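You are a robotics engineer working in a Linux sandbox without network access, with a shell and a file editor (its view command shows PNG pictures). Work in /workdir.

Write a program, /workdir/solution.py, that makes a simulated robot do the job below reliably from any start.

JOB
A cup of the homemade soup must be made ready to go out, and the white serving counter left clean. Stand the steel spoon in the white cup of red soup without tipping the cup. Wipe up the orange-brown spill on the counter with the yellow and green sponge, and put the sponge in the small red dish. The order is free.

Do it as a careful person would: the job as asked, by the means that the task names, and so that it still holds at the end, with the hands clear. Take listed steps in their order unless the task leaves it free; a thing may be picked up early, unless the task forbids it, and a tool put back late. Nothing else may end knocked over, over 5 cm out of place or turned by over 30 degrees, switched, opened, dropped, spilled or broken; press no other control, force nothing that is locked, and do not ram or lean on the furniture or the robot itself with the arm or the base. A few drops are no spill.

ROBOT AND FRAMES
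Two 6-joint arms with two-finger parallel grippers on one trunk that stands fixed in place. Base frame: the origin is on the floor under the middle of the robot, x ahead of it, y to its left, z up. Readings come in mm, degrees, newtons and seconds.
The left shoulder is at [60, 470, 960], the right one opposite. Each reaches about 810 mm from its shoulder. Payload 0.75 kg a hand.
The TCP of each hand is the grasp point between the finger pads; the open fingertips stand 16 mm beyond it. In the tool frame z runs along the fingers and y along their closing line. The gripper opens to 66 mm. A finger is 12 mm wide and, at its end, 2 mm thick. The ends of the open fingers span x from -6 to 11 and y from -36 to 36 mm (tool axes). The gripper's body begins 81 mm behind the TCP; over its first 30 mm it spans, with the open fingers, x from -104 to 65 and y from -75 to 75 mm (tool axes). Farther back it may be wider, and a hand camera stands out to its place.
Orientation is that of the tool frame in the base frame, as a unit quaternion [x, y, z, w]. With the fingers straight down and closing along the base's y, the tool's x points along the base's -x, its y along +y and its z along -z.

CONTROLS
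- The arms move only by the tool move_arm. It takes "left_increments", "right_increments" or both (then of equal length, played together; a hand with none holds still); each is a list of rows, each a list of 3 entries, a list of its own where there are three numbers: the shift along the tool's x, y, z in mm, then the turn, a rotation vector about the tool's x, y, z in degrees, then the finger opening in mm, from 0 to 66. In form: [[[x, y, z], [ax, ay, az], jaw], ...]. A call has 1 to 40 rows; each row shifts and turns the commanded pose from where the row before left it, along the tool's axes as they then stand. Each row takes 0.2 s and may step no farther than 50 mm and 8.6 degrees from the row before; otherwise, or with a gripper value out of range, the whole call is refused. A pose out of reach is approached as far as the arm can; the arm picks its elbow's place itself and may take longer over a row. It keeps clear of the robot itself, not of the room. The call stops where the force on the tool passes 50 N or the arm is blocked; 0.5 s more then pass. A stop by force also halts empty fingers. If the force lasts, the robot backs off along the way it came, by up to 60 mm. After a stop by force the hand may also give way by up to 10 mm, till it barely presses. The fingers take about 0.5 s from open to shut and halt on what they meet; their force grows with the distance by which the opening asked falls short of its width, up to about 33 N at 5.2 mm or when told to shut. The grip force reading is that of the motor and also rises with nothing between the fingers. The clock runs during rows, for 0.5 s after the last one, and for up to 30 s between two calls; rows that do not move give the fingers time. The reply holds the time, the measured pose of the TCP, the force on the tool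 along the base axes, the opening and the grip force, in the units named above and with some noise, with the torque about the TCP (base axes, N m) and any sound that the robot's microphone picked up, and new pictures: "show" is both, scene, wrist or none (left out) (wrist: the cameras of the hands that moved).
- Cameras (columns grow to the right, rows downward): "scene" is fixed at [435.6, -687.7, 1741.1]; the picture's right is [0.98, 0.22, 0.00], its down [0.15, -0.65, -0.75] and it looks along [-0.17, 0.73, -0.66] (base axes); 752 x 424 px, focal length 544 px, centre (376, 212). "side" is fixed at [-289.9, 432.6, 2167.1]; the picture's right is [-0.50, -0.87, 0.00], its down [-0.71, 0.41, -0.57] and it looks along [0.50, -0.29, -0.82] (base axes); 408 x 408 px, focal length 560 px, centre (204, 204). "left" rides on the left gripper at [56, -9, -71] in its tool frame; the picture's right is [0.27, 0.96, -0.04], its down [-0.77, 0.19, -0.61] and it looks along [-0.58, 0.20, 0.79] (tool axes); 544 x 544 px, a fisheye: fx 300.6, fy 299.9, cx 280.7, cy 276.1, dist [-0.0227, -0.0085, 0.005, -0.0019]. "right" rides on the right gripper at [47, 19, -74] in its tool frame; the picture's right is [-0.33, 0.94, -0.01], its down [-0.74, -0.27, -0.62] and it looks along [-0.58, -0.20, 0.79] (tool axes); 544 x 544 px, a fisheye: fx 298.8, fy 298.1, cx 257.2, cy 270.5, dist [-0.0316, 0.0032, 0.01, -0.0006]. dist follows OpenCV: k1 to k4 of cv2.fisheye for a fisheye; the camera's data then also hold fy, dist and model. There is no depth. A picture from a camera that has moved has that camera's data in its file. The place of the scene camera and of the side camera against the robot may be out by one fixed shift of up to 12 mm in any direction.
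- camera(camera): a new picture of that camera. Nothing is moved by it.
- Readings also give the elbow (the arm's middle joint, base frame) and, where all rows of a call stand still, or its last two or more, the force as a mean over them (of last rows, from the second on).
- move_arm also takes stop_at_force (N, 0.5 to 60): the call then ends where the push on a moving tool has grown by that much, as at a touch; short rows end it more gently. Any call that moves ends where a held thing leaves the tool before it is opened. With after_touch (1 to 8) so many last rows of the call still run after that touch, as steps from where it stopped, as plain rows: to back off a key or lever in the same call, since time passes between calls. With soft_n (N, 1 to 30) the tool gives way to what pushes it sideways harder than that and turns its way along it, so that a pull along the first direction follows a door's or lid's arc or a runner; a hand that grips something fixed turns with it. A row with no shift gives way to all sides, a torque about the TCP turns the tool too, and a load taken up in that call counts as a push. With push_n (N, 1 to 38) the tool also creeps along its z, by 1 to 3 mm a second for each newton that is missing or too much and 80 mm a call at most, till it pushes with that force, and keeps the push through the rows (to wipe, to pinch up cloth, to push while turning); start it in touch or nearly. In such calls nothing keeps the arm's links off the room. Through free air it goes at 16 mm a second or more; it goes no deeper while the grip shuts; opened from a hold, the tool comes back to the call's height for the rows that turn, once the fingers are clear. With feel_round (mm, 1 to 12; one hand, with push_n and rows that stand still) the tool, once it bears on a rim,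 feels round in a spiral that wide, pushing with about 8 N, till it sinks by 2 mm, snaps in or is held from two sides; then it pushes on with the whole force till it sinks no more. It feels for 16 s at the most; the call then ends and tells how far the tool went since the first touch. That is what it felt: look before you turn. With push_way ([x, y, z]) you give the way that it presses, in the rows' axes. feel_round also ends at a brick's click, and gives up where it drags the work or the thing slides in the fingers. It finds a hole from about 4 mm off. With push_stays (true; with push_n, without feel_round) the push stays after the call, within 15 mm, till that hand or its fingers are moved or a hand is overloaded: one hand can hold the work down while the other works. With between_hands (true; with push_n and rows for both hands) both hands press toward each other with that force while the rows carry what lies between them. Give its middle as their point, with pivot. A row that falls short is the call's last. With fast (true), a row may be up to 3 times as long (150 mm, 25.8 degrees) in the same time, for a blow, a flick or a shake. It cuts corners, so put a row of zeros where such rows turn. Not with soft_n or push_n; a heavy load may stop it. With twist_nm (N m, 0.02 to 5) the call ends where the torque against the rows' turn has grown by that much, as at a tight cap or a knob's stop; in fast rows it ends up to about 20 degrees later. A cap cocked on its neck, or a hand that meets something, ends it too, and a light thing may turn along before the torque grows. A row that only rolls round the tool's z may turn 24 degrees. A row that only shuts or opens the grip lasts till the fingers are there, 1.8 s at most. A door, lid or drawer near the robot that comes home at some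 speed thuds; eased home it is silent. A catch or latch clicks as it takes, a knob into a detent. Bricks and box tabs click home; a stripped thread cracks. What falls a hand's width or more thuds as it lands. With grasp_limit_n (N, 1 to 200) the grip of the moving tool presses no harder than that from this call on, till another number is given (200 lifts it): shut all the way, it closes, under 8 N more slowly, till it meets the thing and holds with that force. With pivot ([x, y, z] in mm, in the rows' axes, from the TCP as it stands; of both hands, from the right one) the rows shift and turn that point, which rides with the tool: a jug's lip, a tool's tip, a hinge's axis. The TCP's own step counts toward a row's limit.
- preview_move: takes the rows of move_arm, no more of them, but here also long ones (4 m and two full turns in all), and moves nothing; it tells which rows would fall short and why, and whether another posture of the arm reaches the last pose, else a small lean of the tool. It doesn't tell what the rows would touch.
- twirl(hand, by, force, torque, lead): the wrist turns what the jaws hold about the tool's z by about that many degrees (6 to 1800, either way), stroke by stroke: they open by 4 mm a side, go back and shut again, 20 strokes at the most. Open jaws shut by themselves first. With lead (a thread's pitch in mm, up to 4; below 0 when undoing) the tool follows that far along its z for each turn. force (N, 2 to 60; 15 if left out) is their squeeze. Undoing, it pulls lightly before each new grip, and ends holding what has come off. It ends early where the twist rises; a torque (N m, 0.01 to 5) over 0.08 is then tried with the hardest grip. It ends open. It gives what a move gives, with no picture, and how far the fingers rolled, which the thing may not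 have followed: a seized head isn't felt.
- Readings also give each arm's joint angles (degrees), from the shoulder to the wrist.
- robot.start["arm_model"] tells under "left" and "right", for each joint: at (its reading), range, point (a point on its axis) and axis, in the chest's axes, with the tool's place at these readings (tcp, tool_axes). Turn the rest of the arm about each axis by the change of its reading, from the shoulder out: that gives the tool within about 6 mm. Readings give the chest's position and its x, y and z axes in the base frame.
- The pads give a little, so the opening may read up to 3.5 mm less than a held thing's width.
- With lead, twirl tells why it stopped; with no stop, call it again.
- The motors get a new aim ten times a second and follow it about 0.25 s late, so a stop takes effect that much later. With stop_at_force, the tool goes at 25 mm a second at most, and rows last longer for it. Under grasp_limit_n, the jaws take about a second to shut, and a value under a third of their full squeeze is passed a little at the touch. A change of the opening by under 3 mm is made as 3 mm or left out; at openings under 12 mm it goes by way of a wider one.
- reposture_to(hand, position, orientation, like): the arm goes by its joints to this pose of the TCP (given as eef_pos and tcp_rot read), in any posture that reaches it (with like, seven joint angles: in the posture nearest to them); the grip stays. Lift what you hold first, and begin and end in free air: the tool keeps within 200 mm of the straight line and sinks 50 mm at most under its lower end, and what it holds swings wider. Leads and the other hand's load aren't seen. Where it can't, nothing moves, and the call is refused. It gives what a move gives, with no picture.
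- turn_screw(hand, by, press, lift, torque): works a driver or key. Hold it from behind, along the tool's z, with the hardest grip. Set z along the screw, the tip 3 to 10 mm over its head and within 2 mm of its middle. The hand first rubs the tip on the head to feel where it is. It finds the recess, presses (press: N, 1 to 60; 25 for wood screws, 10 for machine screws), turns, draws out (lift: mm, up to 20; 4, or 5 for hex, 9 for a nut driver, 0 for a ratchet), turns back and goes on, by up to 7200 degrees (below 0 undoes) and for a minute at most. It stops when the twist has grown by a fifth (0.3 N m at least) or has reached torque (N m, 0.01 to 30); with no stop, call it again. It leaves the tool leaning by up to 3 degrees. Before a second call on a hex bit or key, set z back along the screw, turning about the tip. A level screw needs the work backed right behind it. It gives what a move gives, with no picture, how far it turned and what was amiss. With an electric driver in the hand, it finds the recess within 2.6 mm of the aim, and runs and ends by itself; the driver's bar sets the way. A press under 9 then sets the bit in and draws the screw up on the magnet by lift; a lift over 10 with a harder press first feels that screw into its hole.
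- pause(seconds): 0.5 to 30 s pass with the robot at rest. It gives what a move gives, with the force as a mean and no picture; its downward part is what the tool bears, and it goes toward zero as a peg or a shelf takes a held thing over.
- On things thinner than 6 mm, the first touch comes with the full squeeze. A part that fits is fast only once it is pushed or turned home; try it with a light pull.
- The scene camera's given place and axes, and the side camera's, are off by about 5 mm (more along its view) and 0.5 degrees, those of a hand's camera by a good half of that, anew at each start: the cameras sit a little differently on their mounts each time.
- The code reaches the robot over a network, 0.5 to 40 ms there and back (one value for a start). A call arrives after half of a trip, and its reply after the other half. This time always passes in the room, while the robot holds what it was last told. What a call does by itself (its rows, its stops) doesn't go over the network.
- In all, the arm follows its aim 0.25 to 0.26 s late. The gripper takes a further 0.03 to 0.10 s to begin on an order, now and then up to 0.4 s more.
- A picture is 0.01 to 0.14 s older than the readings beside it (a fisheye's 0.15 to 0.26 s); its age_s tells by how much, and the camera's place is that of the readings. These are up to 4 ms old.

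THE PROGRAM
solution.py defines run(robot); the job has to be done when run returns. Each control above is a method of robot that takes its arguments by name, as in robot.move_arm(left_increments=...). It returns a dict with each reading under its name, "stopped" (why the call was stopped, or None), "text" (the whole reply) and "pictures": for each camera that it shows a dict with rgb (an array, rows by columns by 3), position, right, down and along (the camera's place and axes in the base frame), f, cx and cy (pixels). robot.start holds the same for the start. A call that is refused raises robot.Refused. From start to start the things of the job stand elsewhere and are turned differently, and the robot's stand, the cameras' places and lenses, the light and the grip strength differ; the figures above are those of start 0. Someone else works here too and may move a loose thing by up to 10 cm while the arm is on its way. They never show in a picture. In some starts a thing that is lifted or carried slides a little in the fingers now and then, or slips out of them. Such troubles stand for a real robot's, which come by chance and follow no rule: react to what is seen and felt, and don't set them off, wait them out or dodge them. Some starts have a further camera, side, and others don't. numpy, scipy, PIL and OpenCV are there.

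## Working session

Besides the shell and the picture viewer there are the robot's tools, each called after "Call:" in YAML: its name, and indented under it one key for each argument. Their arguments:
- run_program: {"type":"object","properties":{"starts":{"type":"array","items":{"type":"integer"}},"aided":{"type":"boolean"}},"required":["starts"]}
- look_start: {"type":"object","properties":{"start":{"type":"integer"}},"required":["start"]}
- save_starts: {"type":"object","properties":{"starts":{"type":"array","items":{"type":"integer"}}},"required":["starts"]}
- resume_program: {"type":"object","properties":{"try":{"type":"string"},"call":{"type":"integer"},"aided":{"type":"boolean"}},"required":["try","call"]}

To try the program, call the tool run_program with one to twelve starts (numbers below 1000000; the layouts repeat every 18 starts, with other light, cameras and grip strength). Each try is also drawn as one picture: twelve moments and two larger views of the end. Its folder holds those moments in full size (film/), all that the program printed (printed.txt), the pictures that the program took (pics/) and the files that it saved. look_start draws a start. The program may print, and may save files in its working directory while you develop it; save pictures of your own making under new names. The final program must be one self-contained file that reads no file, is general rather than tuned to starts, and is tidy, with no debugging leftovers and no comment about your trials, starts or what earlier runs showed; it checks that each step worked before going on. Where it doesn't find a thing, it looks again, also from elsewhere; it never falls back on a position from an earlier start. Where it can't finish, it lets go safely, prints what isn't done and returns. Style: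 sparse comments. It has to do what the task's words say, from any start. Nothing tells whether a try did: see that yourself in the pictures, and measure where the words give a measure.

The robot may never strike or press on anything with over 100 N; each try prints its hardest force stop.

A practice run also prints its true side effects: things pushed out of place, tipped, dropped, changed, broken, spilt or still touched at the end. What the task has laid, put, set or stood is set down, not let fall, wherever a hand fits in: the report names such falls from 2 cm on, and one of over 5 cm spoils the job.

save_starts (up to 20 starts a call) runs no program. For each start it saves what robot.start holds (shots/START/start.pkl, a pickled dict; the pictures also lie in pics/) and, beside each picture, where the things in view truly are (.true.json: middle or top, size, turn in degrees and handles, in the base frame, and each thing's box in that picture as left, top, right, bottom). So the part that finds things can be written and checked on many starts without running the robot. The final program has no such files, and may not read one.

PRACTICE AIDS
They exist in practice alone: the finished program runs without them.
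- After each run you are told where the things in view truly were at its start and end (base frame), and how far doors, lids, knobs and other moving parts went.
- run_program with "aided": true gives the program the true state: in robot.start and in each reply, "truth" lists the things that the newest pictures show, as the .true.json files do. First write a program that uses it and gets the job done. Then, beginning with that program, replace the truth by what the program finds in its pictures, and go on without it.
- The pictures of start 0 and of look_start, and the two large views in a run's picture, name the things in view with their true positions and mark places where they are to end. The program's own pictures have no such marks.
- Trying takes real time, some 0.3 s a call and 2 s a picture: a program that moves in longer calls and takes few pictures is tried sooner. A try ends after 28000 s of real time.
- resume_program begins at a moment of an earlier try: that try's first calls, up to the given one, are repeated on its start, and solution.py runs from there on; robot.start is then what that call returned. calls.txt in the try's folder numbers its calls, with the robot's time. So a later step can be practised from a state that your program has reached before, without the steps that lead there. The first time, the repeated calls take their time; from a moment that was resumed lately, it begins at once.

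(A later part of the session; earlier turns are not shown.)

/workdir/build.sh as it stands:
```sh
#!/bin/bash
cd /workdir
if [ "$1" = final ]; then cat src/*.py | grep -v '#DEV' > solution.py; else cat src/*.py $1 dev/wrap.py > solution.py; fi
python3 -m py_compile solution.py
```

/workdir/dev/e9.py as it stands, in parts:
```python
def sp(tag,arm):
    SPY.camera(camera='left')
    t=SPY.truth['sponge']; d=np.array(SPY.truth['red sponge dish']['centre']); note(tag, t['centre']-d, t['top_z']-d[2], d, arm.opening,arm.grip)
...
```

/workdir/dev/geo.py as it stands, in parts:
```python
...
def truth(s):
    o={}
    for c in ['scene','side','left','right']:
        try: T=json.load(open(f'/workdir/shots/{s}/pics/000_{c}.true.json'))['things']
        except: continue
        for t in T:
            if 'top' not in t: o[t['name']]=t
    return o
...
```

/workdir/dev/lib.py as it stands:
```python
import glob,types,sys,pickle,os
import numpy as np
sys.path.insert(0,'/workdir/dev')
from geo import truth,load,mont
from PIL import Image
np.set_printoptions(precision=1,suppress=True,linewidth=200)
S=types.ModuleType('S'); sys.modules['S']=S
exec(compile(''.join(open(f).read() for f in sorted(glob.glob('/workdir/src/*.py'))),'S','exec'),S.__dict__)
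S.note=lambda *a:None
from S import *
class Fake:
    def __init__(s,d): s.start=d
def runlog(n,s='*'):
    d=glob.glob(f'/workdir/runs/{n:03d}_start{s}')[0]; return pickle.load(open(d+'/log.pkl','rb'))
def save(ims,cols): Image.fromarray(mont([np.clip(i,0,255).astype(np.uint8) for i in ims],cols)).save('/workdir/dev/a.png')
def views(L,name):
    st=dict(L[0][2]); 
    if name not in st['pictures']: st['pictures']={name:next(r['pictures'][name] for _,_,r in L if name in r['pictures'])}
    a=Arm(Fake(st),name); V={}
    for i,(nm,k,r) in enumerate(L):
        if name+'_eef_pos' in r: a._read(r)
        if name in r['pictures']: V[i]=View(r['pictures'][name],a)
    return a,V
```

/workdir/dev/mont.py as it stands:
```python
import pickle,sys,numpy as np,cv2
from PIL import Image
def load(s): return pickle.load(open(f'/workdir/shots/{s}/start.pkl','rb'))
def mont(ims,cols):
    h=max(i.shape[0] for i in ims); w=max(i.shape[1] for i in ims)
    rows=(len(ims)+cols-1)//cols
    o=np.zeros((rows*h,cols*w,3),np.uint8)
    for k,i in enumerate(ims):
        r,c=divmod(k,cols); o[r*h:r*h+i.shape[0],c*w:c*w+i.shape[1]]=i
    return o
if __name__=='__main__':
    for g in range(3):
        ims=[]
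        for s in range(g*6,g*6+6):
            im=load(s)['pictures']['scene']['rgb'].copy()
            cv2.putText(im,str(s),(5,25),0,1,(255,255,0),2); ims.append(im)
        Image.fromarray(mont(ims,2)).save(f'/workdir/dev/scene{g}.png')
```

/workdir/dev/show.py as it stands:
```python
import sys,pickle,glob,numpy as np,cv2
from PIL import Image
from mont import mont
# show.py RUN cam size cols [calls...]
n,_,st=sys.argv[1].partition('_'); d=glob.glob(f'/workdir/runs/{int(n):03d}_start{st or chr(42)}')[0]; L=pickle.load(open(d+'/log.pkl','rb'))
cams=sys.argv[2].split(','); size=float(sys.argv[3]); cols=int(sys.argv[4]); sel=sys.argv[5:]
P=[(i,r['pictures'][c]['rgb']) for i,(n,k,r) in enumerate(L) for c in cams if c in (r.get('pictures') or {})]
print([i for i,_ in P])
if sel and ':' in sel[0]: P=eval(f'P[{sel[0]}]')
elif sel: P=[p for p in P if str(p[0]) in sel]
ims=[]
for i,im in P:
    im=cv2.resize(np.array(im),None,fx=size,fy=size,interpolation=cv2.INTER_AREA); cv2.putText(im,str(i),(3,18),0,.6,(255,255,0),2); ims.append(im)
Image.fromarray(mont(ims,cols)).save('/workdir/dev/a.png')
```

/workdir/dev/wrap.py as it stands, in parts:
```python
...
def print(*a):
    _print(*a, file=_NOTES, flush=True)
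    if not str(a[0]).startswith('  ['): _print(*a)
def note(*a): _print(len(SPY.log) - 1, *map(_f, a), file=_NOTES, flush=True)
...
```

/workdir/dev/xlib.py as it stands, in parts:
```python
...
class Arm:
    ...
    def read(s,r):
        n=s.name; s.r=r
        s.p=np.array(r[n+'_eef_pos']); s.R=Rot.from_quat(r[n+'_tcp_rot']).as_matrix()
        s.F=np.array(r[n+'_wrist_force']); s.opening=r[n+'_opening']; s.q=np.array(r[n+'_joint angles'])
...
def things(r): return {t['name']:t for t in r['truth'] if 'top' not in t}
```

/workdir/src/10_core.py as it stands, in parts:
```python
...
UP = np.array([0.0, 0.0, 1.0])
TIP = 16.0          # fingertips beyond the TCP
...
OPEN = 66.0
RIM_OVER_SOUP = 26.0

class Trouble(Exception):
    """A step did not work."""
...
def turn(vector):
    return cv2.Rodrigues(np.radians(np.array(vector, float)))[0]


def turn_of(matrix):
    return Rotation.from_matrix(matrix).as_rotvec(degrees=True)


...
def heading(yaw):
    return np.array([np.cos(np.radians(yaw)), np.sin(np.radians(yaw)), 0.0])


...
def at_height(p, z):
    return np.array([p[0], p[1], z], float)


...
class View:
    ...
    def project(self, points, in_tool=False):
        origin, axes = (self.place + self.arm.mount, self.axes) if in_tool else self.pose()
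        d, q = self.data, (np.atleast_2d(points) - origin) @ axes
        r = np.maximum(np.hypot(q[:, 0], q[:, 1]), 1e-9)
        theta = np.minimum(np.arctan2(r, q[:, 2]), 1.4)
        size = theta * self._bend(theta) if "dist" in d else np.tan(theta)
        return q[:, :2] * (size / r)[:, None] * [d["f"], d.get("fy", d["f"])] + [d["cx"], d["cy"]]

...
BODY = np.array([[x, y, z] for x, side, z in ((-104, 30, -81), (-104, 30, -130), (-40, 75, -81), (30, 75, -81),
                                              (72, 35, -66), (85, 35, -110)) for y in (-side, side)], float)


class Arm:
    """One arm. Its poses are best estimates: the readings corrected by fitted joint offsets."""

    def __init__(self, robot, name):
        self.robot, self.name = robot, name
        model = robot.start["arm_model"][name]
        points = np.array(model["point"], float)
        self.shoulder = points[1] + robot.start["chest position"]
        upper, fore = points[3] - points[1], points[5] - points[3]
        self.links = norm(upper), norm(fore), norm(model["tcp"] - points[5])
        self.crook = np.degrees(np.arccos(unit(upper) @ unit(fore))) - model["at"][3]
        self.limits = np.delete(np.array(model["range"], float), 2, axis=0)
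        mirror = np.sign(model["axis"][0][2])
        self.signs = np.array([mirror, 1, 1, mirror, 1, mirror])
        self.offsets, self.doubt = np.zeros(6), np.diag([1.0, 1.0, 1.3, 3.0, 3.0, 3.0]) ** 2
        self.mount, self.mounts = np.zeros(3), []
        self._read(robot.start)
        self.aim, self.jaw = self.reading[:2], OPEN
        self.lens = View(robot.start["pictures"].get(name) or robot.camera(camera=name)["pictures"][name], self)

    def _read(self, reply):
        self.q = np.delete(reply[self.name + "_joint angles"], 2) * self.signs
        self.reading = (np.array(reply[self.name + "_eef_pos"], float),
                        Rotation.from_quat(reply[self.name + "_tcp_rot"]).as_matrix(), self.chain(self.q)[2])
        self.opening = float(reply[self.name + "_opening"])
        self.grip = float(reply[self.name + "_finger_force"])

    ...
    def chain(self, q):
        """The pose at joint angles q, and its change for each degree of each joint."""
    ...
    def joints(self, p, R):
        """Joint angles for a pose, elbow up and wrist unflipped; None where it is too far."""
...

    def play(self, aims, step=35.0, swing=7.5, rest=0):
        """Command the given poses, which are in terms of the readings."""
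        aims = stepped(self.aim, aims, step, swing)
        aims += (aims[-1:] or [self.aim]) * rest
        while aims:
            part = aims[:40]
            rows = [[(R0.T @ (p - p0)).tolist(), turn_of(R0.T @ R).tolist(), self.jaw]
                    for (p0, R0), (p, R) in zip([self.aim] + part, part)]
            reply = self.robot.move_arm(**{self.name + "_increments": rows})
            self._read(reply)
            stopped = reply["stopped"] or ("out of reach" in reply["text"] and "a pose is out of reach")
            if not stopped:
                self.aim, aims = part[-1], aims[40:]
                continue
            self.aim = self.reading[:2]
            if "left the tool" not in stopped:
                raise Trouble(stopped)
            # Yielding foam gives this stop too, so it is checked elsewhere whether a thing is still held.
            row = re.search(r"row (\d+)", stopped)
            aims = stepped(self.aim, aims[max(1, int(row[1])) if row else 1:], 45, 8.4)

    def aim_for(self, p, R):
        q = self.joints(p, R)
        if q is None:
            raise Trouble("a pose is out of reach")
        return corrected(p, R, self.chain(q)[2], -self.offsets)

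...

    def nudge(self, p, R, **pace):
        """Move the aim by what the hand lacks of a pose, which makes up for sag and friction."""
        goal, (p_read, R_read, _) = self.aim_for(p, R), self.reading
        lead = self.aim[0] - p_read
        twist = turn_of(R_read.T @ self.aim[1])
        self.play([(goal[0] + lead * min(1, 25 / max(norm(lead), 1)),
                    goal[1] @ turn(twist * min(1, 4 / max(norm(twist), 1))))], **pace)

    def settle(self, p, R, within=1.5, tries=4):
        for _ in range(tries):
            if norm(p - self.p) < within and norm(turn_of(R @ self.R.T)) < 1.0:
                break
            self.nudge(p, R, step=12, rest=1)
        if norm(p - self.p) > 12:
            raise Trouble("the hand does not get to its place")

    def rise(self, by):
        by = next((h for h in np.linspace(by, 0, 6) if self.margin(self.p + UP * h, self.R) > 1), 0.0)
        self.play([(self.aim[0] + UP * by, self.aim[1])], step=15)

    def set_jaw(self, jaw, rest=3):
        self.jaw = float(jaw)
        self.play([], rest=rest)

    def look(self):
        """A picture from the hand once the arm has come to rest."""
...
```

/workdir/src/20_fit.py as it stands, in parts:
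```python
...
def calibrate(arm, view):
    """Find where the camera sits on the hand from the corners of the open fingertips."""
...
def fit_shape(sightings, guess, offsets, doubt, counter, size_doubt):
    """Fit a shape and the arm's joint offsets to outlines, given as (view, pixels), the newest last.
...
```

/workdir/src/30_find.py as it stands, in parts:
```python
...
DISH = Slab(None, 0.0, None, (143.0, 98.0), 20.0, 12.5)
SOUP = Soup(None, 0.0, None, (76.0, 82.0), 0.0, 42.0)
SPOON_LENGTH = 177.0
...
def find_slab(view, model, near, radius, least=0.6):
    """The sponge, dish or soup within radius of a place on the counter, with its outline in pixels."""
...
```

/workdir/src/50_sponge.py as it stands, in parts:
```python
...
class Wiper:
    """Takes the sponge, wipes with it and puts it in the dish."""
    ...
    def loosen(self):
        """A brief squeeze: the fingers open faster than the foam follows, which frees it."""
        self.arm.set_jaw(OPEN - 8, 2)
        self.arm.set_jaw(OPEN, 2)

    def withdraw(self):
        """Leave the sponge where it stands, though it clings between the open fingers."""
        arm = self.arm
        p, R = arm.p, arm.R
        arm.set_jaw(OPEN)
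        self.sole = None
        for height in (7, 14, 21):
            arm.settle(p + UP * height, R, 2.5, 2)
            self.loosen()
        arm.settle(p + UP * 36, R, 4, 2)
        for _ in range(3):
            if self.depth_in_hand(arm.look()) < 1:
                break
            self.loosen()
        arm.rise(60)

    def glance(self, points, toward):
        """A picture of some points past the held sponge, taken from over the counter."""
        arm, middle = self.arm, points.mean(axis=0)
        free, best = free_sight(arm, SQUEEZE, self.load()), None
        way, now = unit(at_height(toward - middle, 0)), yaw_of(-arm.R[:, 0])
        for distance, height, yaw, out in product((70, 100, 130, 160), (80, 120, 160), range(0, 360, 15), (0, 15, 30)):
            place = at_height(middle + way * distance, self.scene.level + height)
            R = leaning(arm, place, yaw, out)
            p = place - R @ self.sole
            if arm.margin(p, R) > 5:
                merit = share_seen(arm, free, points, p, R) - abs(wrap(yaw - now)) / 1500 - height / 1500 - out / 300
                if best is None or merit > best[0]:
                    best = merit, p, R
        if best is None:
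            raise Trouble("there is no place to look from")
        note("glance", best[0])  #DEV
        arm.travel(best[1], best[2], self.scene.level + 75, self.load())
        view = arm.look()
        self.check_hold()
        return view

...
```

```bash
cd /workdir/dev && cat > t10.py <<'E'
from lib import *
import sys
n,st=sys.argv[1].split('_'); name=sys.argv[2]; lo,hi=map(int,sys.argv[3:5])
L=runlog(int(n),st)
from scipy.spatial.transform import Rotation as Ro
def rd(r): return np.array(r[name+'_eef_pos']),Ro.from_quat(r[name+'_tcp_rot']).as_matrix()
p,R=rd(L[0][2])
for i,(nm,k,r) in enumerate(L):
    if name+'_increments' in k:
        for a,b,j in k[name+'_increments']: p=p+R@a; R=R@turn(b)
        q,Q=rd(r)
        if lo<=i<=hi: print(i,len(k[name+'_increments']),'aim',p,'read',q,'lead',p-q,turn_of(Q.T@R),r[name+'_opening'],np.array(r[name+'_joint angles'])[[1,3,5]],(r['stopped'] or '')[:30])
        if r['stopped']: p,R=q,Q
E
python3 t10.py 22_12 left 92 99;  python3 t10.py 27_12 left 0 30
```

```text
92 25 aim [ 484.9  201.4 1080.2] read [ 485.4  203.2 1082.2] lead [-0.5 -1.8 -2. ] [-0.7  0.5  0.3] 41.2 [ 37.5  29.  114.2] 
93 1 aim [ 484.9  201.4 1080.2] read [ 485.4  203.2 1082.2] lead [-0.5 -1.8 -2. ] [-0.7  0.5  0.3] 41.2 [ 37.5  29.  114.2] 
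95 12 aim [ 551.4  279.8 1039. ] read [ 549.6  280.7 1040.8] lead [ 1.8 -0.9 -1.8] [-0.6 -0.5 -0.2] 41.2 [ 40.9  31.2 108.4] 
96 3 aim [ 553.3  278.8 1025.1] read [ 553.9  279.4 1022.2] lead [-0.6 -0.6  2.9] [-0.6 -0.9 -0.1] 41.2 [ 40.5  35.5 104.6] 
97 2 aim [ 550.8  279.1 1029.9] read [ 553.3  278.7 1022.1] lead [-2.5  0.4  7.8] [-0.5 -1.2  0.1] 41.2 [ 40.5  35.5 104.6] 
98 2 aim [ 549.   280.1 1034.8] read [ 552.1  279.2 1018.4] lead [-3.1  0.9 16.4] [ 0.2 -1.8  0.1] 41.2 [ 40.5  36.4 104.4] 
99 2 aim [ 548.4  280.5 1025.4] read [ 551.4  279.  1008.8] lead [-3.   1.5 16.6] [ 0.4 -1.9  0. ] 41.2 [ 38.6  41.6 100.4] 
3 3 aim [ 551.7  279.  1008.6] read [ 550.7  279.4 1009. ] lead [ 1.  -0.4 -0.4] [-0.   0.1 -0. ] 66.1 [ 38.2  42.3 100. ] 
5 2 aim [ 552.7  278.6 1014.2] read [ 549.7  279.6 1018.1] lead [ 3.  -1.  -3.9] [-0.   0.3 -0. ] 66.1 [ 38.3  40.3 101.7] 
6 2 aim [ 554.7  278.  1010.7] read [ 551.5  278.9 1025.4] lead [  3.2  -0.9 -14.7] [-0.6  1.3 -0. ] 66.1 [ 38.3  38.8 102.3] 
8 2 aim [ 554.7  278.  1010.7] read [ 551.7  278.6 1025.4] lead [  3.   -0.6 -14.7] [-0.7  1.4 -0. ] 58.6 [ 38.3  38.9 102.1] 
9 2 aim [ 554.7  278.  1010.7] read [ 551.5  278.5 1025.4] lead [  3.2  -0.5 -14.7] [-0.7  1.3 -0. ] 65.8 [ 38.3  38.9 102.2] 
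11 2 aim [ 554.9  278.5 1005.9] read [ 551.1  278.7 1025.4] lead [  3.8  -0.2 -19.5] [-1.2  2.2 -0. ] 65.8 [ 38.3  38.9 102.3] 
12 2 aim [ 555.5  278.8 1001.1] read [ 551.4  278.8 1020.2] lead [  4.1   0.  -19.1] [-1.2  2.  -0. ] 65.8 [ 39.7  37.4 103.7] 
14 2 aim [ 555.5  278.8 1001.1] read [ 551.4  278.9 1020.6] lead [  4.1  -0.1 -19.5] [-1.1  1.9 -0.1] 58.3 [ 40.   36.7 104.2] 
15 2 aim [ 555.5  278.8 1001.1] read [ 551.3  278.6 1020.6] lead [  4.2   0.2 -19.5] [-1.2  1.9 -0.1] 66.1 [ 40.   36.8 104.2] 
17 3 aim [ 555.5  278.8 1001.1] read [ 551.3  278.9 1020.7] lead [  4.2  -0.1 -19.6] [-1.1  1.9 -0.1] 45.8 [ 40.   36.7 104.2] stopped in row 1 (left hand): 
18 2 aim [ 555.5  278.8 1001.1] read [ 553.1  278.  1015.1] lead [  2.4   0.8 -14. ] [-0.8  1.3 -0.1] 45.8 [ 41.1  35.8 104.6] 
20 3 aim [ 554.1  279.8 1021.6] read [ 553.   279.2 1025.1] lead [ 1.1  0.6 -3.5] [-0.1  0.2  0. ] 45.5 [ 42.7  31.  108.2] 
21 2 aim [ 552.8  279.6 1032.1] read [ 553.8  279.9 1024.7] lead [-1.  -0.3  7.4] [ 0.4 -0.7  0.1] 45.5 [ 42.6  31.2 107.9] 
23 3 aim [ 552.8  279.6 1032.1] read [ 554.3  279.7 1023.7] lead [-1.5 -0.1  8.4] [ 0.4 -0.7  0.1] 65.5 [ 42.6  31.4 107.6] 
25 3 aim [ 550.2  278.9 1055. ] read [ 550.3  279.6 1056.8] lead [-0.1 -0.7 -1.8] [-0.   0.1  0.2] 65.5 [ 43.7  22.5 113.4] 
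26 2 aim [ 551.6  278.3 1044.8] read [ 551.4  279.2 1054.2] lead [ 0.2 -0.9 -9.4] [-0.4  0.8  0.3] 65.5 [ 43.9  22.7 113.1] 
```

```bash
cd /workdir/dev && cat > t11.py <<'E'
from lib import *
import sys
import matplotlib; matplotlib.use('Agg'); import matplotlib.pyplot as plt
E
python3 t11.py; cat > t11.py <<'E'
from lib import *
import sys,cv2
from scipy.spatial.transform import Rotation as Ro
def data(n,st,name):
    L=runlog(n,st); a,_=views(L,name); a._read(L[0][2])
    p,R=a.reading[:2]; q0=a.q; out=[]
    for i,(nm,k,r) in enumerate(L):
        if name+'_increments' in k:
            for s,b,j in k[name+'_increments']: p=p+R@s; R=R@turn(b)
            a._read(r)
            if r['stopped']: p,R=a.reading[:2]
            else:
                qa,qr=a.joints(p,R),a.joints(*a.reading[:2])
                if qa is not None and qr is not None: out.append(np.r_[i,len(k[name+'_increments']),qa-qr,a.q-q0,a.q,qr-a.q])
            q0=a.q
    return np.array(out)
if __name__=='__main__':
    ims=[]
    for n,st,name in ((13,0,'left'),(22,1,'left'),(22,12,'left'),(22,3,'left'),(22,1,'right')):
        D=data(n,st,name); print('ik-q',np.round(D[:,20:].mean(0),2).tolist(),np.round(D[:,20:].std(0),2).tolist())
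        for j in range(6):
            im=np.full((200,250,3),255,np.uint8)
            for g in range(-3,4): cv2.line(im,(0,100+g*30),(250,100+g*30),(200,200,200) if g else (0,0,0))
            for d in D:
                c=(255,0,0) if d[8+j]>0.25 else (0,0,255) if d[8+j]<-0.25 else (170,170,170)
                cv2.circle(im,(int(d[0]/D[-1,0]*240),int(100-30*d[2+j])),2,c,-1)
            ims.append(im)
    save(ims,6)
E
python3 t11.py
```

```text
ik-q [0.02, -0.05, 0.05, -0.02, -0.04, -0.02] [0.04, 0.05, 0.06, 0.05, 0.06, 0.06]
ik-q [0.02, -0.0, -0.01, -0.01, -0.04, -0.03] [0.05, 0.04, 0.06, 0.06, 0.06, 0.06]
ik-q [0.01, -0.02, 0.02, -0.02, -0.04, -0.02] [0.05, 0.08, 0.13, 0.06, 0.09, 0.06]
ik-q [-0.0, -0.04, 0.06, 0.0, -0.05, -0.05] [0.04, 0.07, 0.12, 0.07, 0.1, 0.07]
ik-q [-0.0, 0.04, -0.05, 0.01, 0.03, 0.02] [0.03, 0.07, 0.11, 0.09, 0.09, 0.07]Traceback (most recent call last):
  File "/workdir/dev/t11.py", line 3, in <module>
    import matplotlib; matplotlib.use('Agg'); import matplotlib.pyplot as plt
    ^^^^^^^^^^^^^^^^^
ModuleNotFoundError: No module named 'matplotlib'
```

View /workdir/dev/a.png

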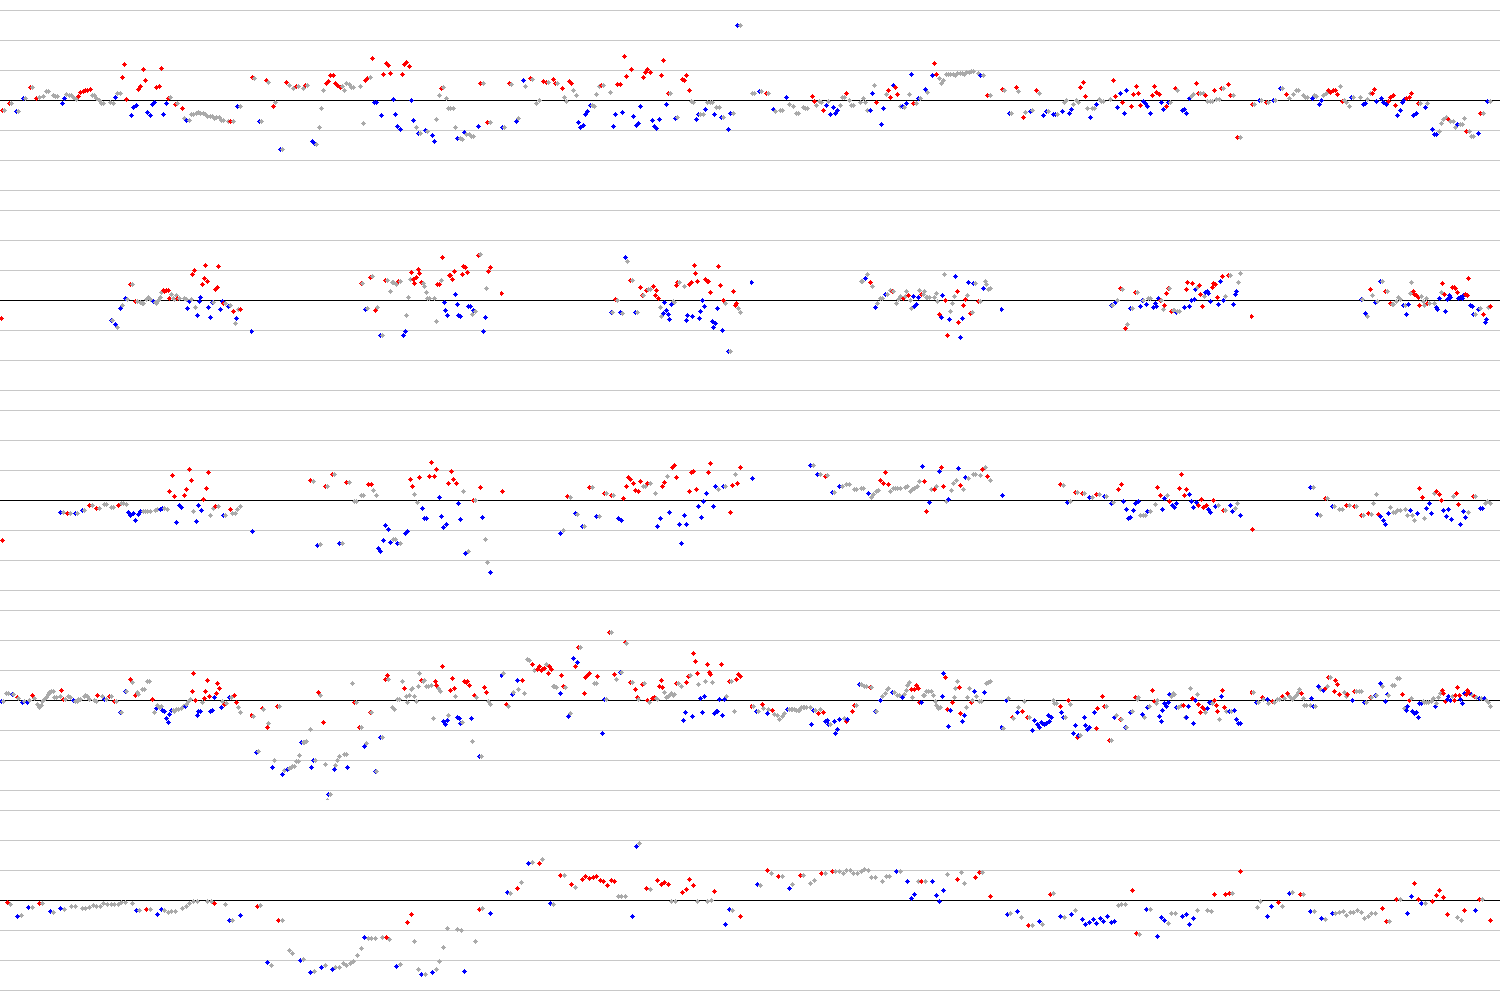

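```bash
cd /workdir && python3 - <<'E'
import re
p='src/10_core.py'; s=open(p).read()
s=s.replace('''for y in (-side, side)], float)

''','''for y in (-side, side)], float)
# How far each joint's aim must lead, either way, before friction lets it follow.
DEAD_BAND = np.array([0.1, 0.78, 0.48, 0.05, 0.08, 0.08])

''',1)
s=s.replace('''        self.aim, self.jaw = self.reading[:2], OPEN
''','''        self.aim, self.slack, self.jaw = self.reading[:2], np.zeros(6), OPEN
''')
s=s.replace('''            if not stopped:
                self.aim, aims = part[-1], aims[40:]
                continue
            self.aim = self.reading[:2]
''','''            self._aimed([self.reading[:2]] if stopped else part)
            if not stopped:
                aims = aims[40:]
                continue
''')
s=s.replace('''    def play(self, aims''','''    def _aimed(self, poses):
        for pose in poses:
            before, after = self.joints(*self.aim), self.joints(*pose)
            if before is not None and after is not None:
                self.slack = np.clip(self.slack + after - before, -DEAD_BAND, DEAD_BAND)
            self.aim = pose

    def play(self, aims''')
a=s.index('    def nudge('); b=s.index('    def settle(')
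s=s[:a]+'''    def nudge(self, p, R, **pace):
        """Move each joint's aim by what it lacks of a pose, which makes up for sag and friction."""
        goal, now, aimed = (self.joints(*pose) for pose in (self.aim_for(p, R), self.reading[:2], self.aim))
        if goal is None or now is None or aimed is None:
            raise Trouble("a pose is out of reach")
        lead = aimed - now + np.where(np.abs(goal - now) > 0.2, np.sign(goal - now) * DEAD_BAND - self.slack, 0)
        ends = np.clip([now, goal] + np.clip(lead, -3.5, 3.5) + self.offsets, *(self.limits + [0.5, -0.5]).T)
        self.play([self.chain(q)[:2] for q in ends], **pace)

'''+s[b:]
open(p,'w').write(s)

p='src/50_sponge.py'; s=open(p).read()
a=s.index('    def withdraw('); b=s.index('    def glance(')
s=s[:a]+'''    def withdraw(self):
        """Leave the sponge where it stands, though it clings between the open fingers.

        The fingers shift their hold up to its top, so that it slips from their tips as they open."""
        arm = self.arm
        p, R = arm.p + UP * (self.scene.things["sponge"].centre[2] - (arm.p + arm.R[:, 2] * TIP)[2]), arm.R
        arm.set_jaw(OPEN)
        self.sole = None
        for height in (-16, -10):
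            arm.settle(p + UP * height, R, 2, 3)
            self.loosen()
        arm.set_jaw(OPEN - 18)
        arm.settle(p + UP * 3, R, 2, 3)
        arm.set_jaw(OPEN)
        for _ in range(3):
            arm.settle(p + UP * 12, R, 2, 3)
            if not self.clings(arm.look()):
                break
            self.strip_off(p, R)
        arm.rise(60)

    def strip_off(self, p, R):
        """Each fingertip in turn holds the sponge down while the other pulls free of it."""
        self.loosen()
        self.arm.set_jaw(OPEN - 22)
        for roll in (20, -20, 20):
            rolled = R @ turn([roll, 0, 0])
            self.arm.settle(p + UP * 4 + (R - rolled)[:, 2] * TIP, rolled, 2, 2)
            truly_sponge("roll")  #DEV
        self.arm.settle(p + UP * 12, R, 2, 2)
        self.arm.set_jaw(OPEN)

'''+s[b:]
open(p,'w').write(s)
E
cat >> dev/wrap.py <<'E'
def truly_sponge(tag, *a):
    if not SPY.truth: return
    SPY.camera(camera='left')
    t = SPY.truth['sponge']; d = np.array(SPY.truth['red sponge dish']['centre']); note('TRUE', tag, t['centre'] - d, t['top_z'] - d[2], d, *a)
E
cat > dev/e8a.py <<'E'

def run(robot):
    arm=Arm(robot,'left'); w=Wiper(None); w.arm=arm
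    arm.offsets=np.array([0,0,0,4,-1.9,0.9])
    arm.look(); truly_sponge('start',arm.p)
    top=SPY.truth['red sponge dish']['centre'][2]+31
    w.strip_off(at_height(arm.p,top+16),arm.R)
    truly_sponge('end',arm.p)
    arm.look()
E
./build.sh dev/e8a.py
```

```text
(no output)
```

Call:
resume_program:
  try: "017_start0"
  call: 99
  aided: true

```text
start 0: the program ran to its end; ended at 131 s after 20 calls; force stops 0; side effects: the hand isn't clear of sponge; picture: runs/029_start0/film.png
truly, at the start (base frame, mm): soup spoon middle [335.0, -139.0, 959.0], turned 79.0 degrees; soup cup top [502.0, -61.0, 956.0], turned 32.0 degrees; sponge middle [348.0, 212.0, 966.0]; sponge dish top [378.0, 403.0, 954.0], turned -54.0 degrees; red sponge dish middle [378.0, 403.0, 957.0], turned -54.0 degrees; soup cup middle [502.0, -61.0, 984.0], turned 32.0 degrees
truly, at the end (base frame, mm): soup spoon middle [335.0, -139.0, 959.0], turned 79.0 degrees; sponge middle [373.0, 415.0, 970.0]; sponge dish top [373.0, 406.0, 954.0], turned -53.0 degrees; red sponge dish middle [373.0, 406.0, 957.0], turned -53.0 degrees; mug middle [478.0, 711.0, 1008.0], turned -31.0 degrees; cup rack middle [514.0, 789.0, 1013.0], turned -91.0 degrees; mug middle [563.0, 770.0, 1008.0], turned -91.0 degrees
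```

Call:
resume_program:
  try: "024_start1"
  call: 175
  aided: true

```text
start 1: the program ran to its end; ended at 223 s after 20 calls; force stops 0; side effects: the hand isn't clear of sponge; picture: runs/030_start1/film.png
truly, at the start (base frame, mm): soup spoon middle [305.0, -89.0, 988.0], turned -89.0 degrees; soup cup top [438.0, -44.0, 985.0], turned -125.0 degrees; sponge middle [320.0, 225.0, 996.0]; sponge dish top [328.0, 361.0, 983.0], turned 94.0 degrees; red sponge dish middle [328.0, 361.0, 986.0], turned 94.0 degrees; soup cup middle [438.0, -44.0, 1014.0], turned -125.0 degrees
truly, at the end (base frame, mm): soup spoon middle [481.0, -36.0, 1046.0], turned -168.0 degrees; soup cup top [439.0, -43.0, 985.0], turned -125.0 degrees; sponge middle [329.0, 368.0, 1000.0]; sponge dish top [328.0, 363.0, 983.0], turned 94.0 degrees; red sponge dish middle [328.0, 363.0, 986.0], turned 94.0 degrees; mug middle [423.0, 744.0, 1038.0], turned -29.0 degrees; soup cup middle [439.0, -43.0, 1014.0], turned -125.0 degrees
```

```bash
cd /workdir && tail -n 12 runs/029_*/notes.txt runs/030_*/notes.txt; cd dev; python3 t10.py 29_0 left 0 30
```

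```text
==> runs/029_start0/notes.txt <==
4 TRUE start [4.0 -2.0 19.0] 41.0 [378.0 403.0 957.0] [382.0 413.0 1012.6]
10 TRUE roll [-1.0 4.0 21.0] 46.0 [378.0 403.0 957.0]
13 TRUE roll [0.0 8.0 13.0] 29.0 [374.0 406.0 957.0]
15 TRUE roll [0.0 9.0 13.0] 29.0 [373.0 406.0 957.0]
18 TRUE end [0.0 9.0 13.0] 29.0 [373.0 406.0 957.0] [382.8 411.9 1015.6]

==> runs/030_start1/notes.txt <==
3 TRUE start [0.0 -6.0 22.0] 46.0 [328.0 361.0 986.0] [336.1 368.2 1043.7]
9 TRUE roll [-2.0 2.0 20.0] 45.0 [328.0 361.0 986.0]
12 TRUE roll [2.0 5.0 14.0] 30.0 [328.0 363.0 986.0]
15 TRUE roll [1.0 5.0 14.0] 30.0 [328.0 363.0 986.0]
18 TRUE end [1.0 5.0 14.0] 30.0 [328.0 363.0 986.0] [337.3 366.0 1046.6]
2 1 aim [ 373.3  400.5 1013.9] read [ 373.3  400.5 1013.9] lead [0. 0. 0.] [0. 0. 0.] 65.7 [ -5.2 105.1  82.3] 
5 2 aim [ 373.3  400.5 1013.9] read [ 373.   400.9 1013.9] lead [ 0.3 -0.4  0. ] [ 0.  -0.1  0. ] 57.8 [ -5.2 105.1  82.4] 
6 2 aim [ 373.3  400.5 1013.9] read [ 373.3  400.8 1014.2] lead [ 0.  -0.3 -0.3] [ 0.  -0.1  0. ] 65.7 [ -5.2 105.   82.4] 
7 3 aim [ 373.3  400.5 1013.9] read [ 373.   400.6 1014.6] lead [ 0.3 -0.1 -0.7] [0. 0. 0.] 43.9 [ -5.2 104.9  82.4] 
8 5 aim [ 371.2  404.9 1011.7] read [ 373.2  405.8 1016.6] lead [-2.  -0.9 -4.9] [-0.3  0.3 -0.3] 43.9 [-14.7 117.2  67.4] 
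9 3 aim [372.2 402.4 997.3] read [ 373.5  403.  1011.8] lead [ -1.3  -0.6 -14.5] [-1.7  1.4 -1.1] 43.6 [-14.1 117.6  66.9] 
11 8 aim [377.8 396.1 997.9] read [ 376.5  396.8 1008.8] lead [  1.3  -0.7 -10.9] [-1.4  0.9  0.3] 43.9 [ 6.1 94.5 97.7] 
12 3 aim [372.3 398.8 992.9] read [ 375.2  397.5 1007.3] lead [ -2.9   1.3 -14.4] [-2.1  1.5  0.4] 43.9 [ 6.2 94.7 97.8] 
14 8 aim [ 369.9  405.  1003.4] read [ 372.4  405.5 1010.8] lead [-2.5 -0.5 -7.4] [-0.4  0.2 -0.4] 43.6 [-13.9 117.5  67.5] 
16 5 aim [ 375.9  398.3 1006.2] read [ 374.5  399.8 1017. ] lead [  1.4  -1.5 -10.8] [-1.5  1.  -0.2] 43.9 [ -5.5 104.8  82.1] 
17 3 aim [ 375.9  398.3 1006.2] read [ 374.   399.4 1016.8] lead [  1.9  -1.1 -10.6] [-1.3  1.  -0.2] 65.7 [ -5.4 104.7  82.3] 
19 1 aim [ 375.9  398.3 1006.2] read [ 374.   399.4 1016.8] lead [  1.9  -1.1 -10.6] [-1.3  1.  -0.2] 65.7 [ -5.4 104.7  82.3] 
```

```bash
cd /workdir/dev && cat > t12.py <<'E'
from lib import *
ims=[]
for st,name,ids in ((1,'right',(4,7,10,13,40,43)),(3,'left',(3,6,9,12,39,42))):
    L=runlog(22,st); a,V=views(L,name)
    t=[x for x in L[0][2]['truth'] if x['name']=='soup cup' and 'centre' in x][0]; print(t)
    c=at_height(t['centre'],t['foot_top_z'][0])
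    for i in ids:
        v=V[i]; f=find_slab(v,SOUP,c,160,0.35)
        px=f[1]; m=px.mean(0); r=90
        M=np.array([[1.5,0,-1.5*(m[0]-r)],[0,1.5,-1.5*(m[1]-r)]])
        im=cv2.warpAffine(np.array(v.data['rgb']),M,(270,270),flags=cv2.INTER_CUBIC)
        for q in px[::3]: im[tuple(np.clip(np.round(M@[*q,1]).astype(int)[::-1],0,269))]=(0,255,255)
        ims.append(im)
save(ims,6)
E
python3 t12.py
```

```text
{'name': 'soup cup', 'centre': [438.0, -44.0, 1014.0], 'size': [94.0, 92.0, 70.0], 'yaw': -125.0, 'tilt': 0, 'foot_top_z': [979.0, 1049.0]}
{'name': 'soup cup', 'centre': [464.0, 52.0, 1016.0], 'size': [95.0, 92.0, 70.0], 'yaw': -90.0, 'tilt': 0, 'foot_top_z': [981.0, 1052.0]}
```

View /workdir/dev/a.png

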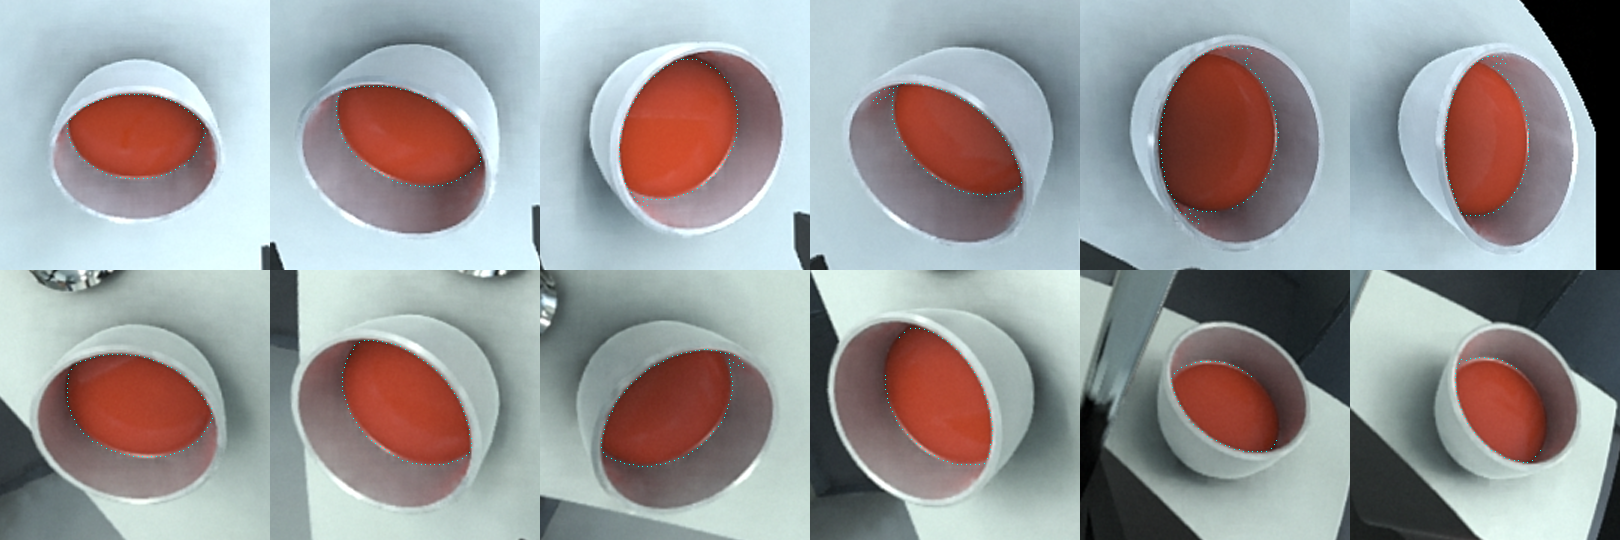

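```bash
cd /workdir/dev && cat > t12.py <<'E'
from lib import *
for st,name,ids in ((1,'right',(4,7,10,13)),(3,'left',(3,6,9,12)),(8,'right',(8,11,14,17)),(12,'right',(4,7,11,14))):
    L=runlog(22,st); a,V=views(L,name)
    t=[x for x in L[0][2]['truth'] if x['name']=='soup cup' and 'centre' in x][0]; print(t)
    c=at_height(t['centre'],t['foot_top_z'][0])
    for i in ids: calibrate(a,V[i])
    print(a.mount,len(a.mounts))
    sg=[(V[i],find_slab(V[i],SOUP,c,160,0.35)[1]) for i in ids]
    for d in (26,29,32,35,38):
        S.RIM_OVER_SOUP=d
        sh,off,_,miss=fit_shape(sg,replace(SOUP,centre=c+UP*35,size=np.array([76.,82])),a.offsets,a.doubt,(c[2],40),0.06)
        print(d,'%.1f'%(d*sh.scale),sh.centre-c,'rim %.1f'%(sh.centre[2]-c[2]+d*sh.scale),sh.size,off,'%.2f'%miss)
E
python3 t12.py
```

```text
{'name': 'soup cup', 'centre': [438.0, -44.0, 1014.0], 'size': [94.0, 92.0, 70.0], 'yaw': -125.0, 'tilt': 0, 'foot_top_z': [979.0, 1049.0]}
[ 1.1  3.5 -1. ] 4
26 26.6 [19.5 -1.5 43.6] rim 70.3 [78.5 83.4] [ 0.  -0.5  0.1 -2.6 -2.9  0.3] 1.16
29 29.7 [13.4 -5.7 44. ] rim 73.8 [78.5 83.5] [ 0.  -0.5 -0.1 -2.3 -1.7  0. ] 0.78
32 32.8 [  6.9 -10.1  45.7] rim 78.5 [78.4 83.6] [ 0.  -0.6 -0.4 -2.  -0.5 -0.2] 0.62
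35 35.9 [  0.6 -14.3  47.6] rim 83.5 [78.3 83.9] [-0.  -0.8 -0.7 -1.6  0.7 -0.4] 0.79
38 39.1 [ -5.3 -18.3  49.5] rim 88.5 [78.3 84.2] [-0.  -0.9 -0.9 -1.3  1.8 -0.7] 0.91
{'name': 'soup cup', 'centre': [464.0, 52.0, 1016.0], 'size': [95.0, 92.0, 70.0], 'yaw': -90.0, 'tilt': 0, 'foot_top_z': [981.0, 1052.0]}
[-0.1  1.7  1.8] 2
26 26.9 [ 5.  -8.  38.7] rim 65.7 [79.3 84.2] [ 0.   0.   0.1 -0.  -0.5  0.7] 1.35
29 30.0 [ 0.5 -2.9 37.8] rim 67.8 [79.1 84.2] [ 0.   0.  -0.   0.1  0.6  0.4] 0.98
32 33.0 [-4.3  2.6 38.5] rim 71.5 [78.9 84.2] [ 0.  -0.1 -0.1  0.2  1.7  0.2] 0.77
35 36.1 [-9.2  8.1 39.9] rim 76.0 [78.7 84.3] [ 0.  -0.3 -0.3  0.3  2.9 -0. ] 0.71
38 39.2 [-13.8  13.4  41.3] rim 80.5 [78.6 84.4] [ 0.  -0.5 -0.4  0.4  3.9 -0.2] 0.76
{'name': 'soup cup', 'centre': [460.0, -6.0, 1000.0], 'size': [94.0, 92.0, 70.0], 'yaw': -99.0, 'tilt': 0, 'foot_top_z': [965.0, 1036.0]}
[-2.3  2.7 -2.6] 3
26 26.6 [-0.8 20.2 38.6] rim 65.1 [78.2 83.2] [ 0.  -0.5  0.4  3.6 -1.8  2.6] 1.08
29 29.7 [-6.3 16.1 37.3] rim 67.1 [78.4 83.6] [ 0.  -0.4  0.3  3.9 -0.9  2.3] 0.65
32 32.9 [-11.9  11.5  37.2] rim 70.1 [78.5 83.9] [-0.  -0.4  0.1  4.1  0.1  2. ] 0.55
35 36.1 [-17.3   7.2  36.9] rim 73.0 [78.6 84.3] [-0.  -0.4 -0.1  4.4  1.2  1.8] 0.65
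38 39.4 [-22.3   3.2  36.6] rim 75.9 [78.8 84.8] [-0.  -0.4 -0.2  4.6  2.1  1.6] 0.89
{'name': 'soup cup', 'centre': [569.0, -188.0, 1009.0], 'size': [95.0, 92.0, 70.0], 'yaw': -128.0, 'tilt': 0, 'foot_top_z': [974.0, 1045.0]}
[ 0.8  2.1 -1.6] 3
26 27.0 [ 9.4  6.9 44.4] rim 71.4 [79.6 84.5] [ 0.  -0.8  0.3  0.8 -2.1  3.3] 1.01
29 30.2 [ 2.7  5.7 44.1] rim 74.4 [79.8 84.9] [ 0.  -0.8 -0.   1.1 -1.1  3. ] 0.83
32 33.5 [-4.   4.4 44.5] rim 78.0 [80.  85.2] [-0.  -0.8 -0.3  1.5 -0.   2.7] 0.77
35 36.8 [-10.4   3.2  45.1] rim 81.8 [80.3 85.6] [-0.  -0.8 -0.6  1.9  1.   2.3] 0.97
38 40.1 [-16.4   2.1  45.5] rim 85.5 [80.5 86.1] [-0.1 -0.9 -0.8  2.3  1.9  1.9] 1.11
```

```bash
cd /workdir && sed -i 's/^RIM_OVER_SOUP = 26.0/RIM_OVER_SOUP = 32.0/' src/10_core.py && sed -i 's/(76.0, 82.0), 0.0, 42.0)/(76.5, 81.7), 0.0, 36.0)/' src/30_find.py && cd dev && python3 show.py 22_3 left 0.7 4 15 18 21 34 39 42 48 63; python3 - <<'E'
from lib import *
L=runlog(22,3); last=None
for i,(n,k,r) in enumerate(L[:64]):
    for t in r.get('truth') or []:
        if t['name']=='soup spoon':
            c=(t['centre'],t['yaw'],t['tilt'])
            if c!=last: print(i,c,t['size'],r['left_eef_pos'],r['left_opening'])
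            last=c
E
```

```text
[0, 3, 6, 9, 12, 15, 18, 21, 34, 39, 42, 48, 63, 66, 69, 72, 75, 78, 82, 85, 88, 105, 133, 136]
0 ([374.0, 129.0, 991.0], -90.0, 0) [182.0, 46.0, 19.0] [298.5, 379.4, 1174.8] 66.1
32 ([377.0, 129.0, 991.0], -92.0, 2) [182.0, 46.0, 19.0] [376.0, 129.9, 998.2] 5.6
35 ([376.0, 129.0, 1043.0], -92.0, 2) [182.0, 46.0, 19.0] [375.3, 130.4, 1050.5] 5.6
36 ([458.0, 147.0, 1108.0], 26.0, 35) [182.0, 46.0, 19.0] [453.5, 148.0, 1116.3] 5.6
37 ([501.0, 183.0, 1148.0], 91.0, 50) [182.0, 46.0, 19.0] [498.6, 186.2, 1157.9] 5.6
38 ([501.0, 183.0, 1148.0], 91.0, 51) [182.0, 46.0, 19.0] [498.5, 186.2, 1157.9] 5.6
40 ([547.0, 169.0, 1160.0], 89.0, 51) [182.0, 46.0, 19.0] [544.0, 171.3, 1169.6] 5.6
43 ([469.0, -12.0, 1154.0], 88.0, 52) [182.0, 46.0, 19.0] [465.5, -10.6, 1164.9] 5.6
44 ([472.0, -15.0, 1130.0], 89.0, 51) [182.0, 46.0, 19.0] [468.7, -13.2, 1141.1] 5.6
45 ([470.0, -15.0, 1134.0], 89.0, 51) [182.0, 46.0, 19.0] [466.4, -13.4, 1144.6] 5.6
46 ([469.0, -14.0, 1146.0], 87.0, 53) [182.0, 46.0, 19.0] [465.8, -12.2, 1157.2] 5.6
49 ([465.0, -11.0, 1118.0], 87.0, 52) [182.0, 46.0, 19.0] [461.2, -8.8, 1128.4] 5.6
50 ([467.0, -12.0, 1099.0], 87.0, 53) [182.0, 46.0, 19.0] [463.4, -10.5, 1109.2] 5.6
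51 ([466.0, -13.0, 1085.0], 87.0, 52) [182.0, 46.0, 19.0] [463.2, -10.5, 1095.7] 5.6
52 ([468.0, -13.0, 1078.0], 87.0, 53) [182.0, 46.0, 19.0] [464.4, -10.4, 1088.7] 5.6
55 ([470.0, 10.0, 1048.0], 101.0, 43) [182.0, 46.0, 19.0] [465.1, -10.2, 1088.1] 17.6
56 ([470.0, 10.0, 1048.0], 100.0, 43) [182.0, 46.0, 19.0] [464.3, -9.4, 1086.5] 35.8
```

View /workdir/dev/a.png

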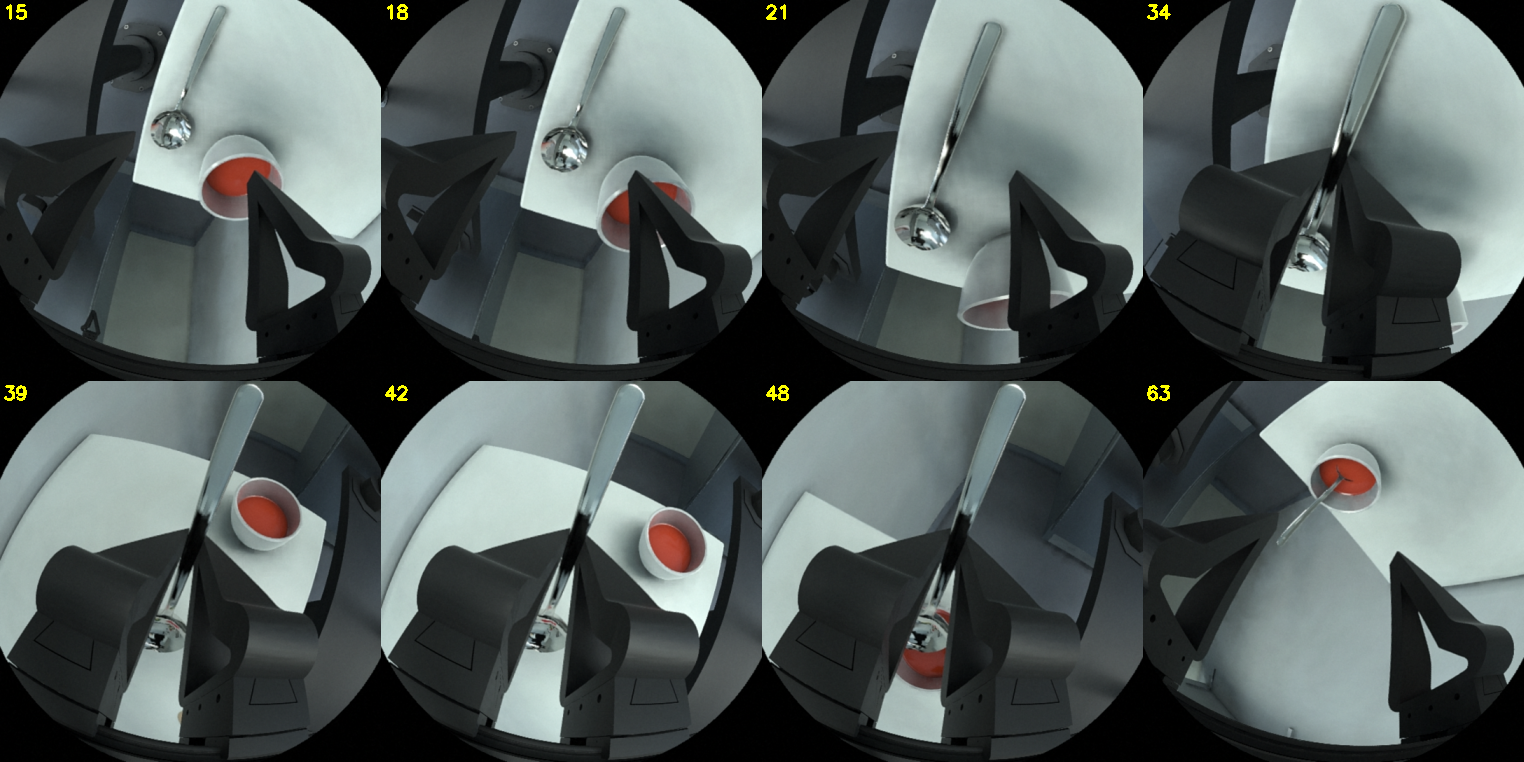

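```bash
cd /workdir/dev && cat > t13.py <<'E'
from lib import *
ims=[]
for st,name,cup,ids in ((3,'left',(3,6,9,12),(3,6,9,15,21)),(1,'right',(4,7,10,13),(4,7,10,16,22))):
    L=runlog(22,st); a,V=views(L,name)
    T={x['name']:x for x in L[0][2]['truth'] if 'centre' in x}; t=T['soup cup']; sp=T['soup spoon']
    c=at_height(t['centre'],t['foot_top_z'][0])
    for i in cup: calibrate(a,V[i])
    sg=[(V[i],find_slab(V[i],SOUP,c,160,0.35)[1]) for i in cup]
    sh,a.offsets,_,miss=fit_shape(sg,replace(SOUP,centre=c+UP*35,size=np.array(SOUP.usual)),a.offsets,a.doubt,(c[2],40),0.04)
    m=at_height(sp['centre']+sh.centre-c,sh.counter); print(m,sh.counter)
    for z in (0,9,18):
      for i in ids:
        u,v=np.meshgrid(np.arange(-120,120,.8),np.arange(-45,45,.8))
        P=m+u[...,None]*heading(sp['yaw'])+v[...,None]*heading(sp['yaw']+90)+UP*z
        im=cv2.remap(np.array(V[i].data['rgb']),V[i].project(P.reshape(-1,3)).astype(np.float32).reshape(*u.shape,2),None,cv2.INTER_LINEAR)
        for x in (-91,91): im[:,int((x+120)/.8)]=(255,0,0)
        im[int(45/.8),::4]=(255,255,0); im[0]=0
        ims.append(im)
save(ims,5)
E
python3 t13.py
```

```text
[368.3 133.1 984. ] 983.9792067350401
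[ 310.9 -100.2  988.9] 988.880724820371
```

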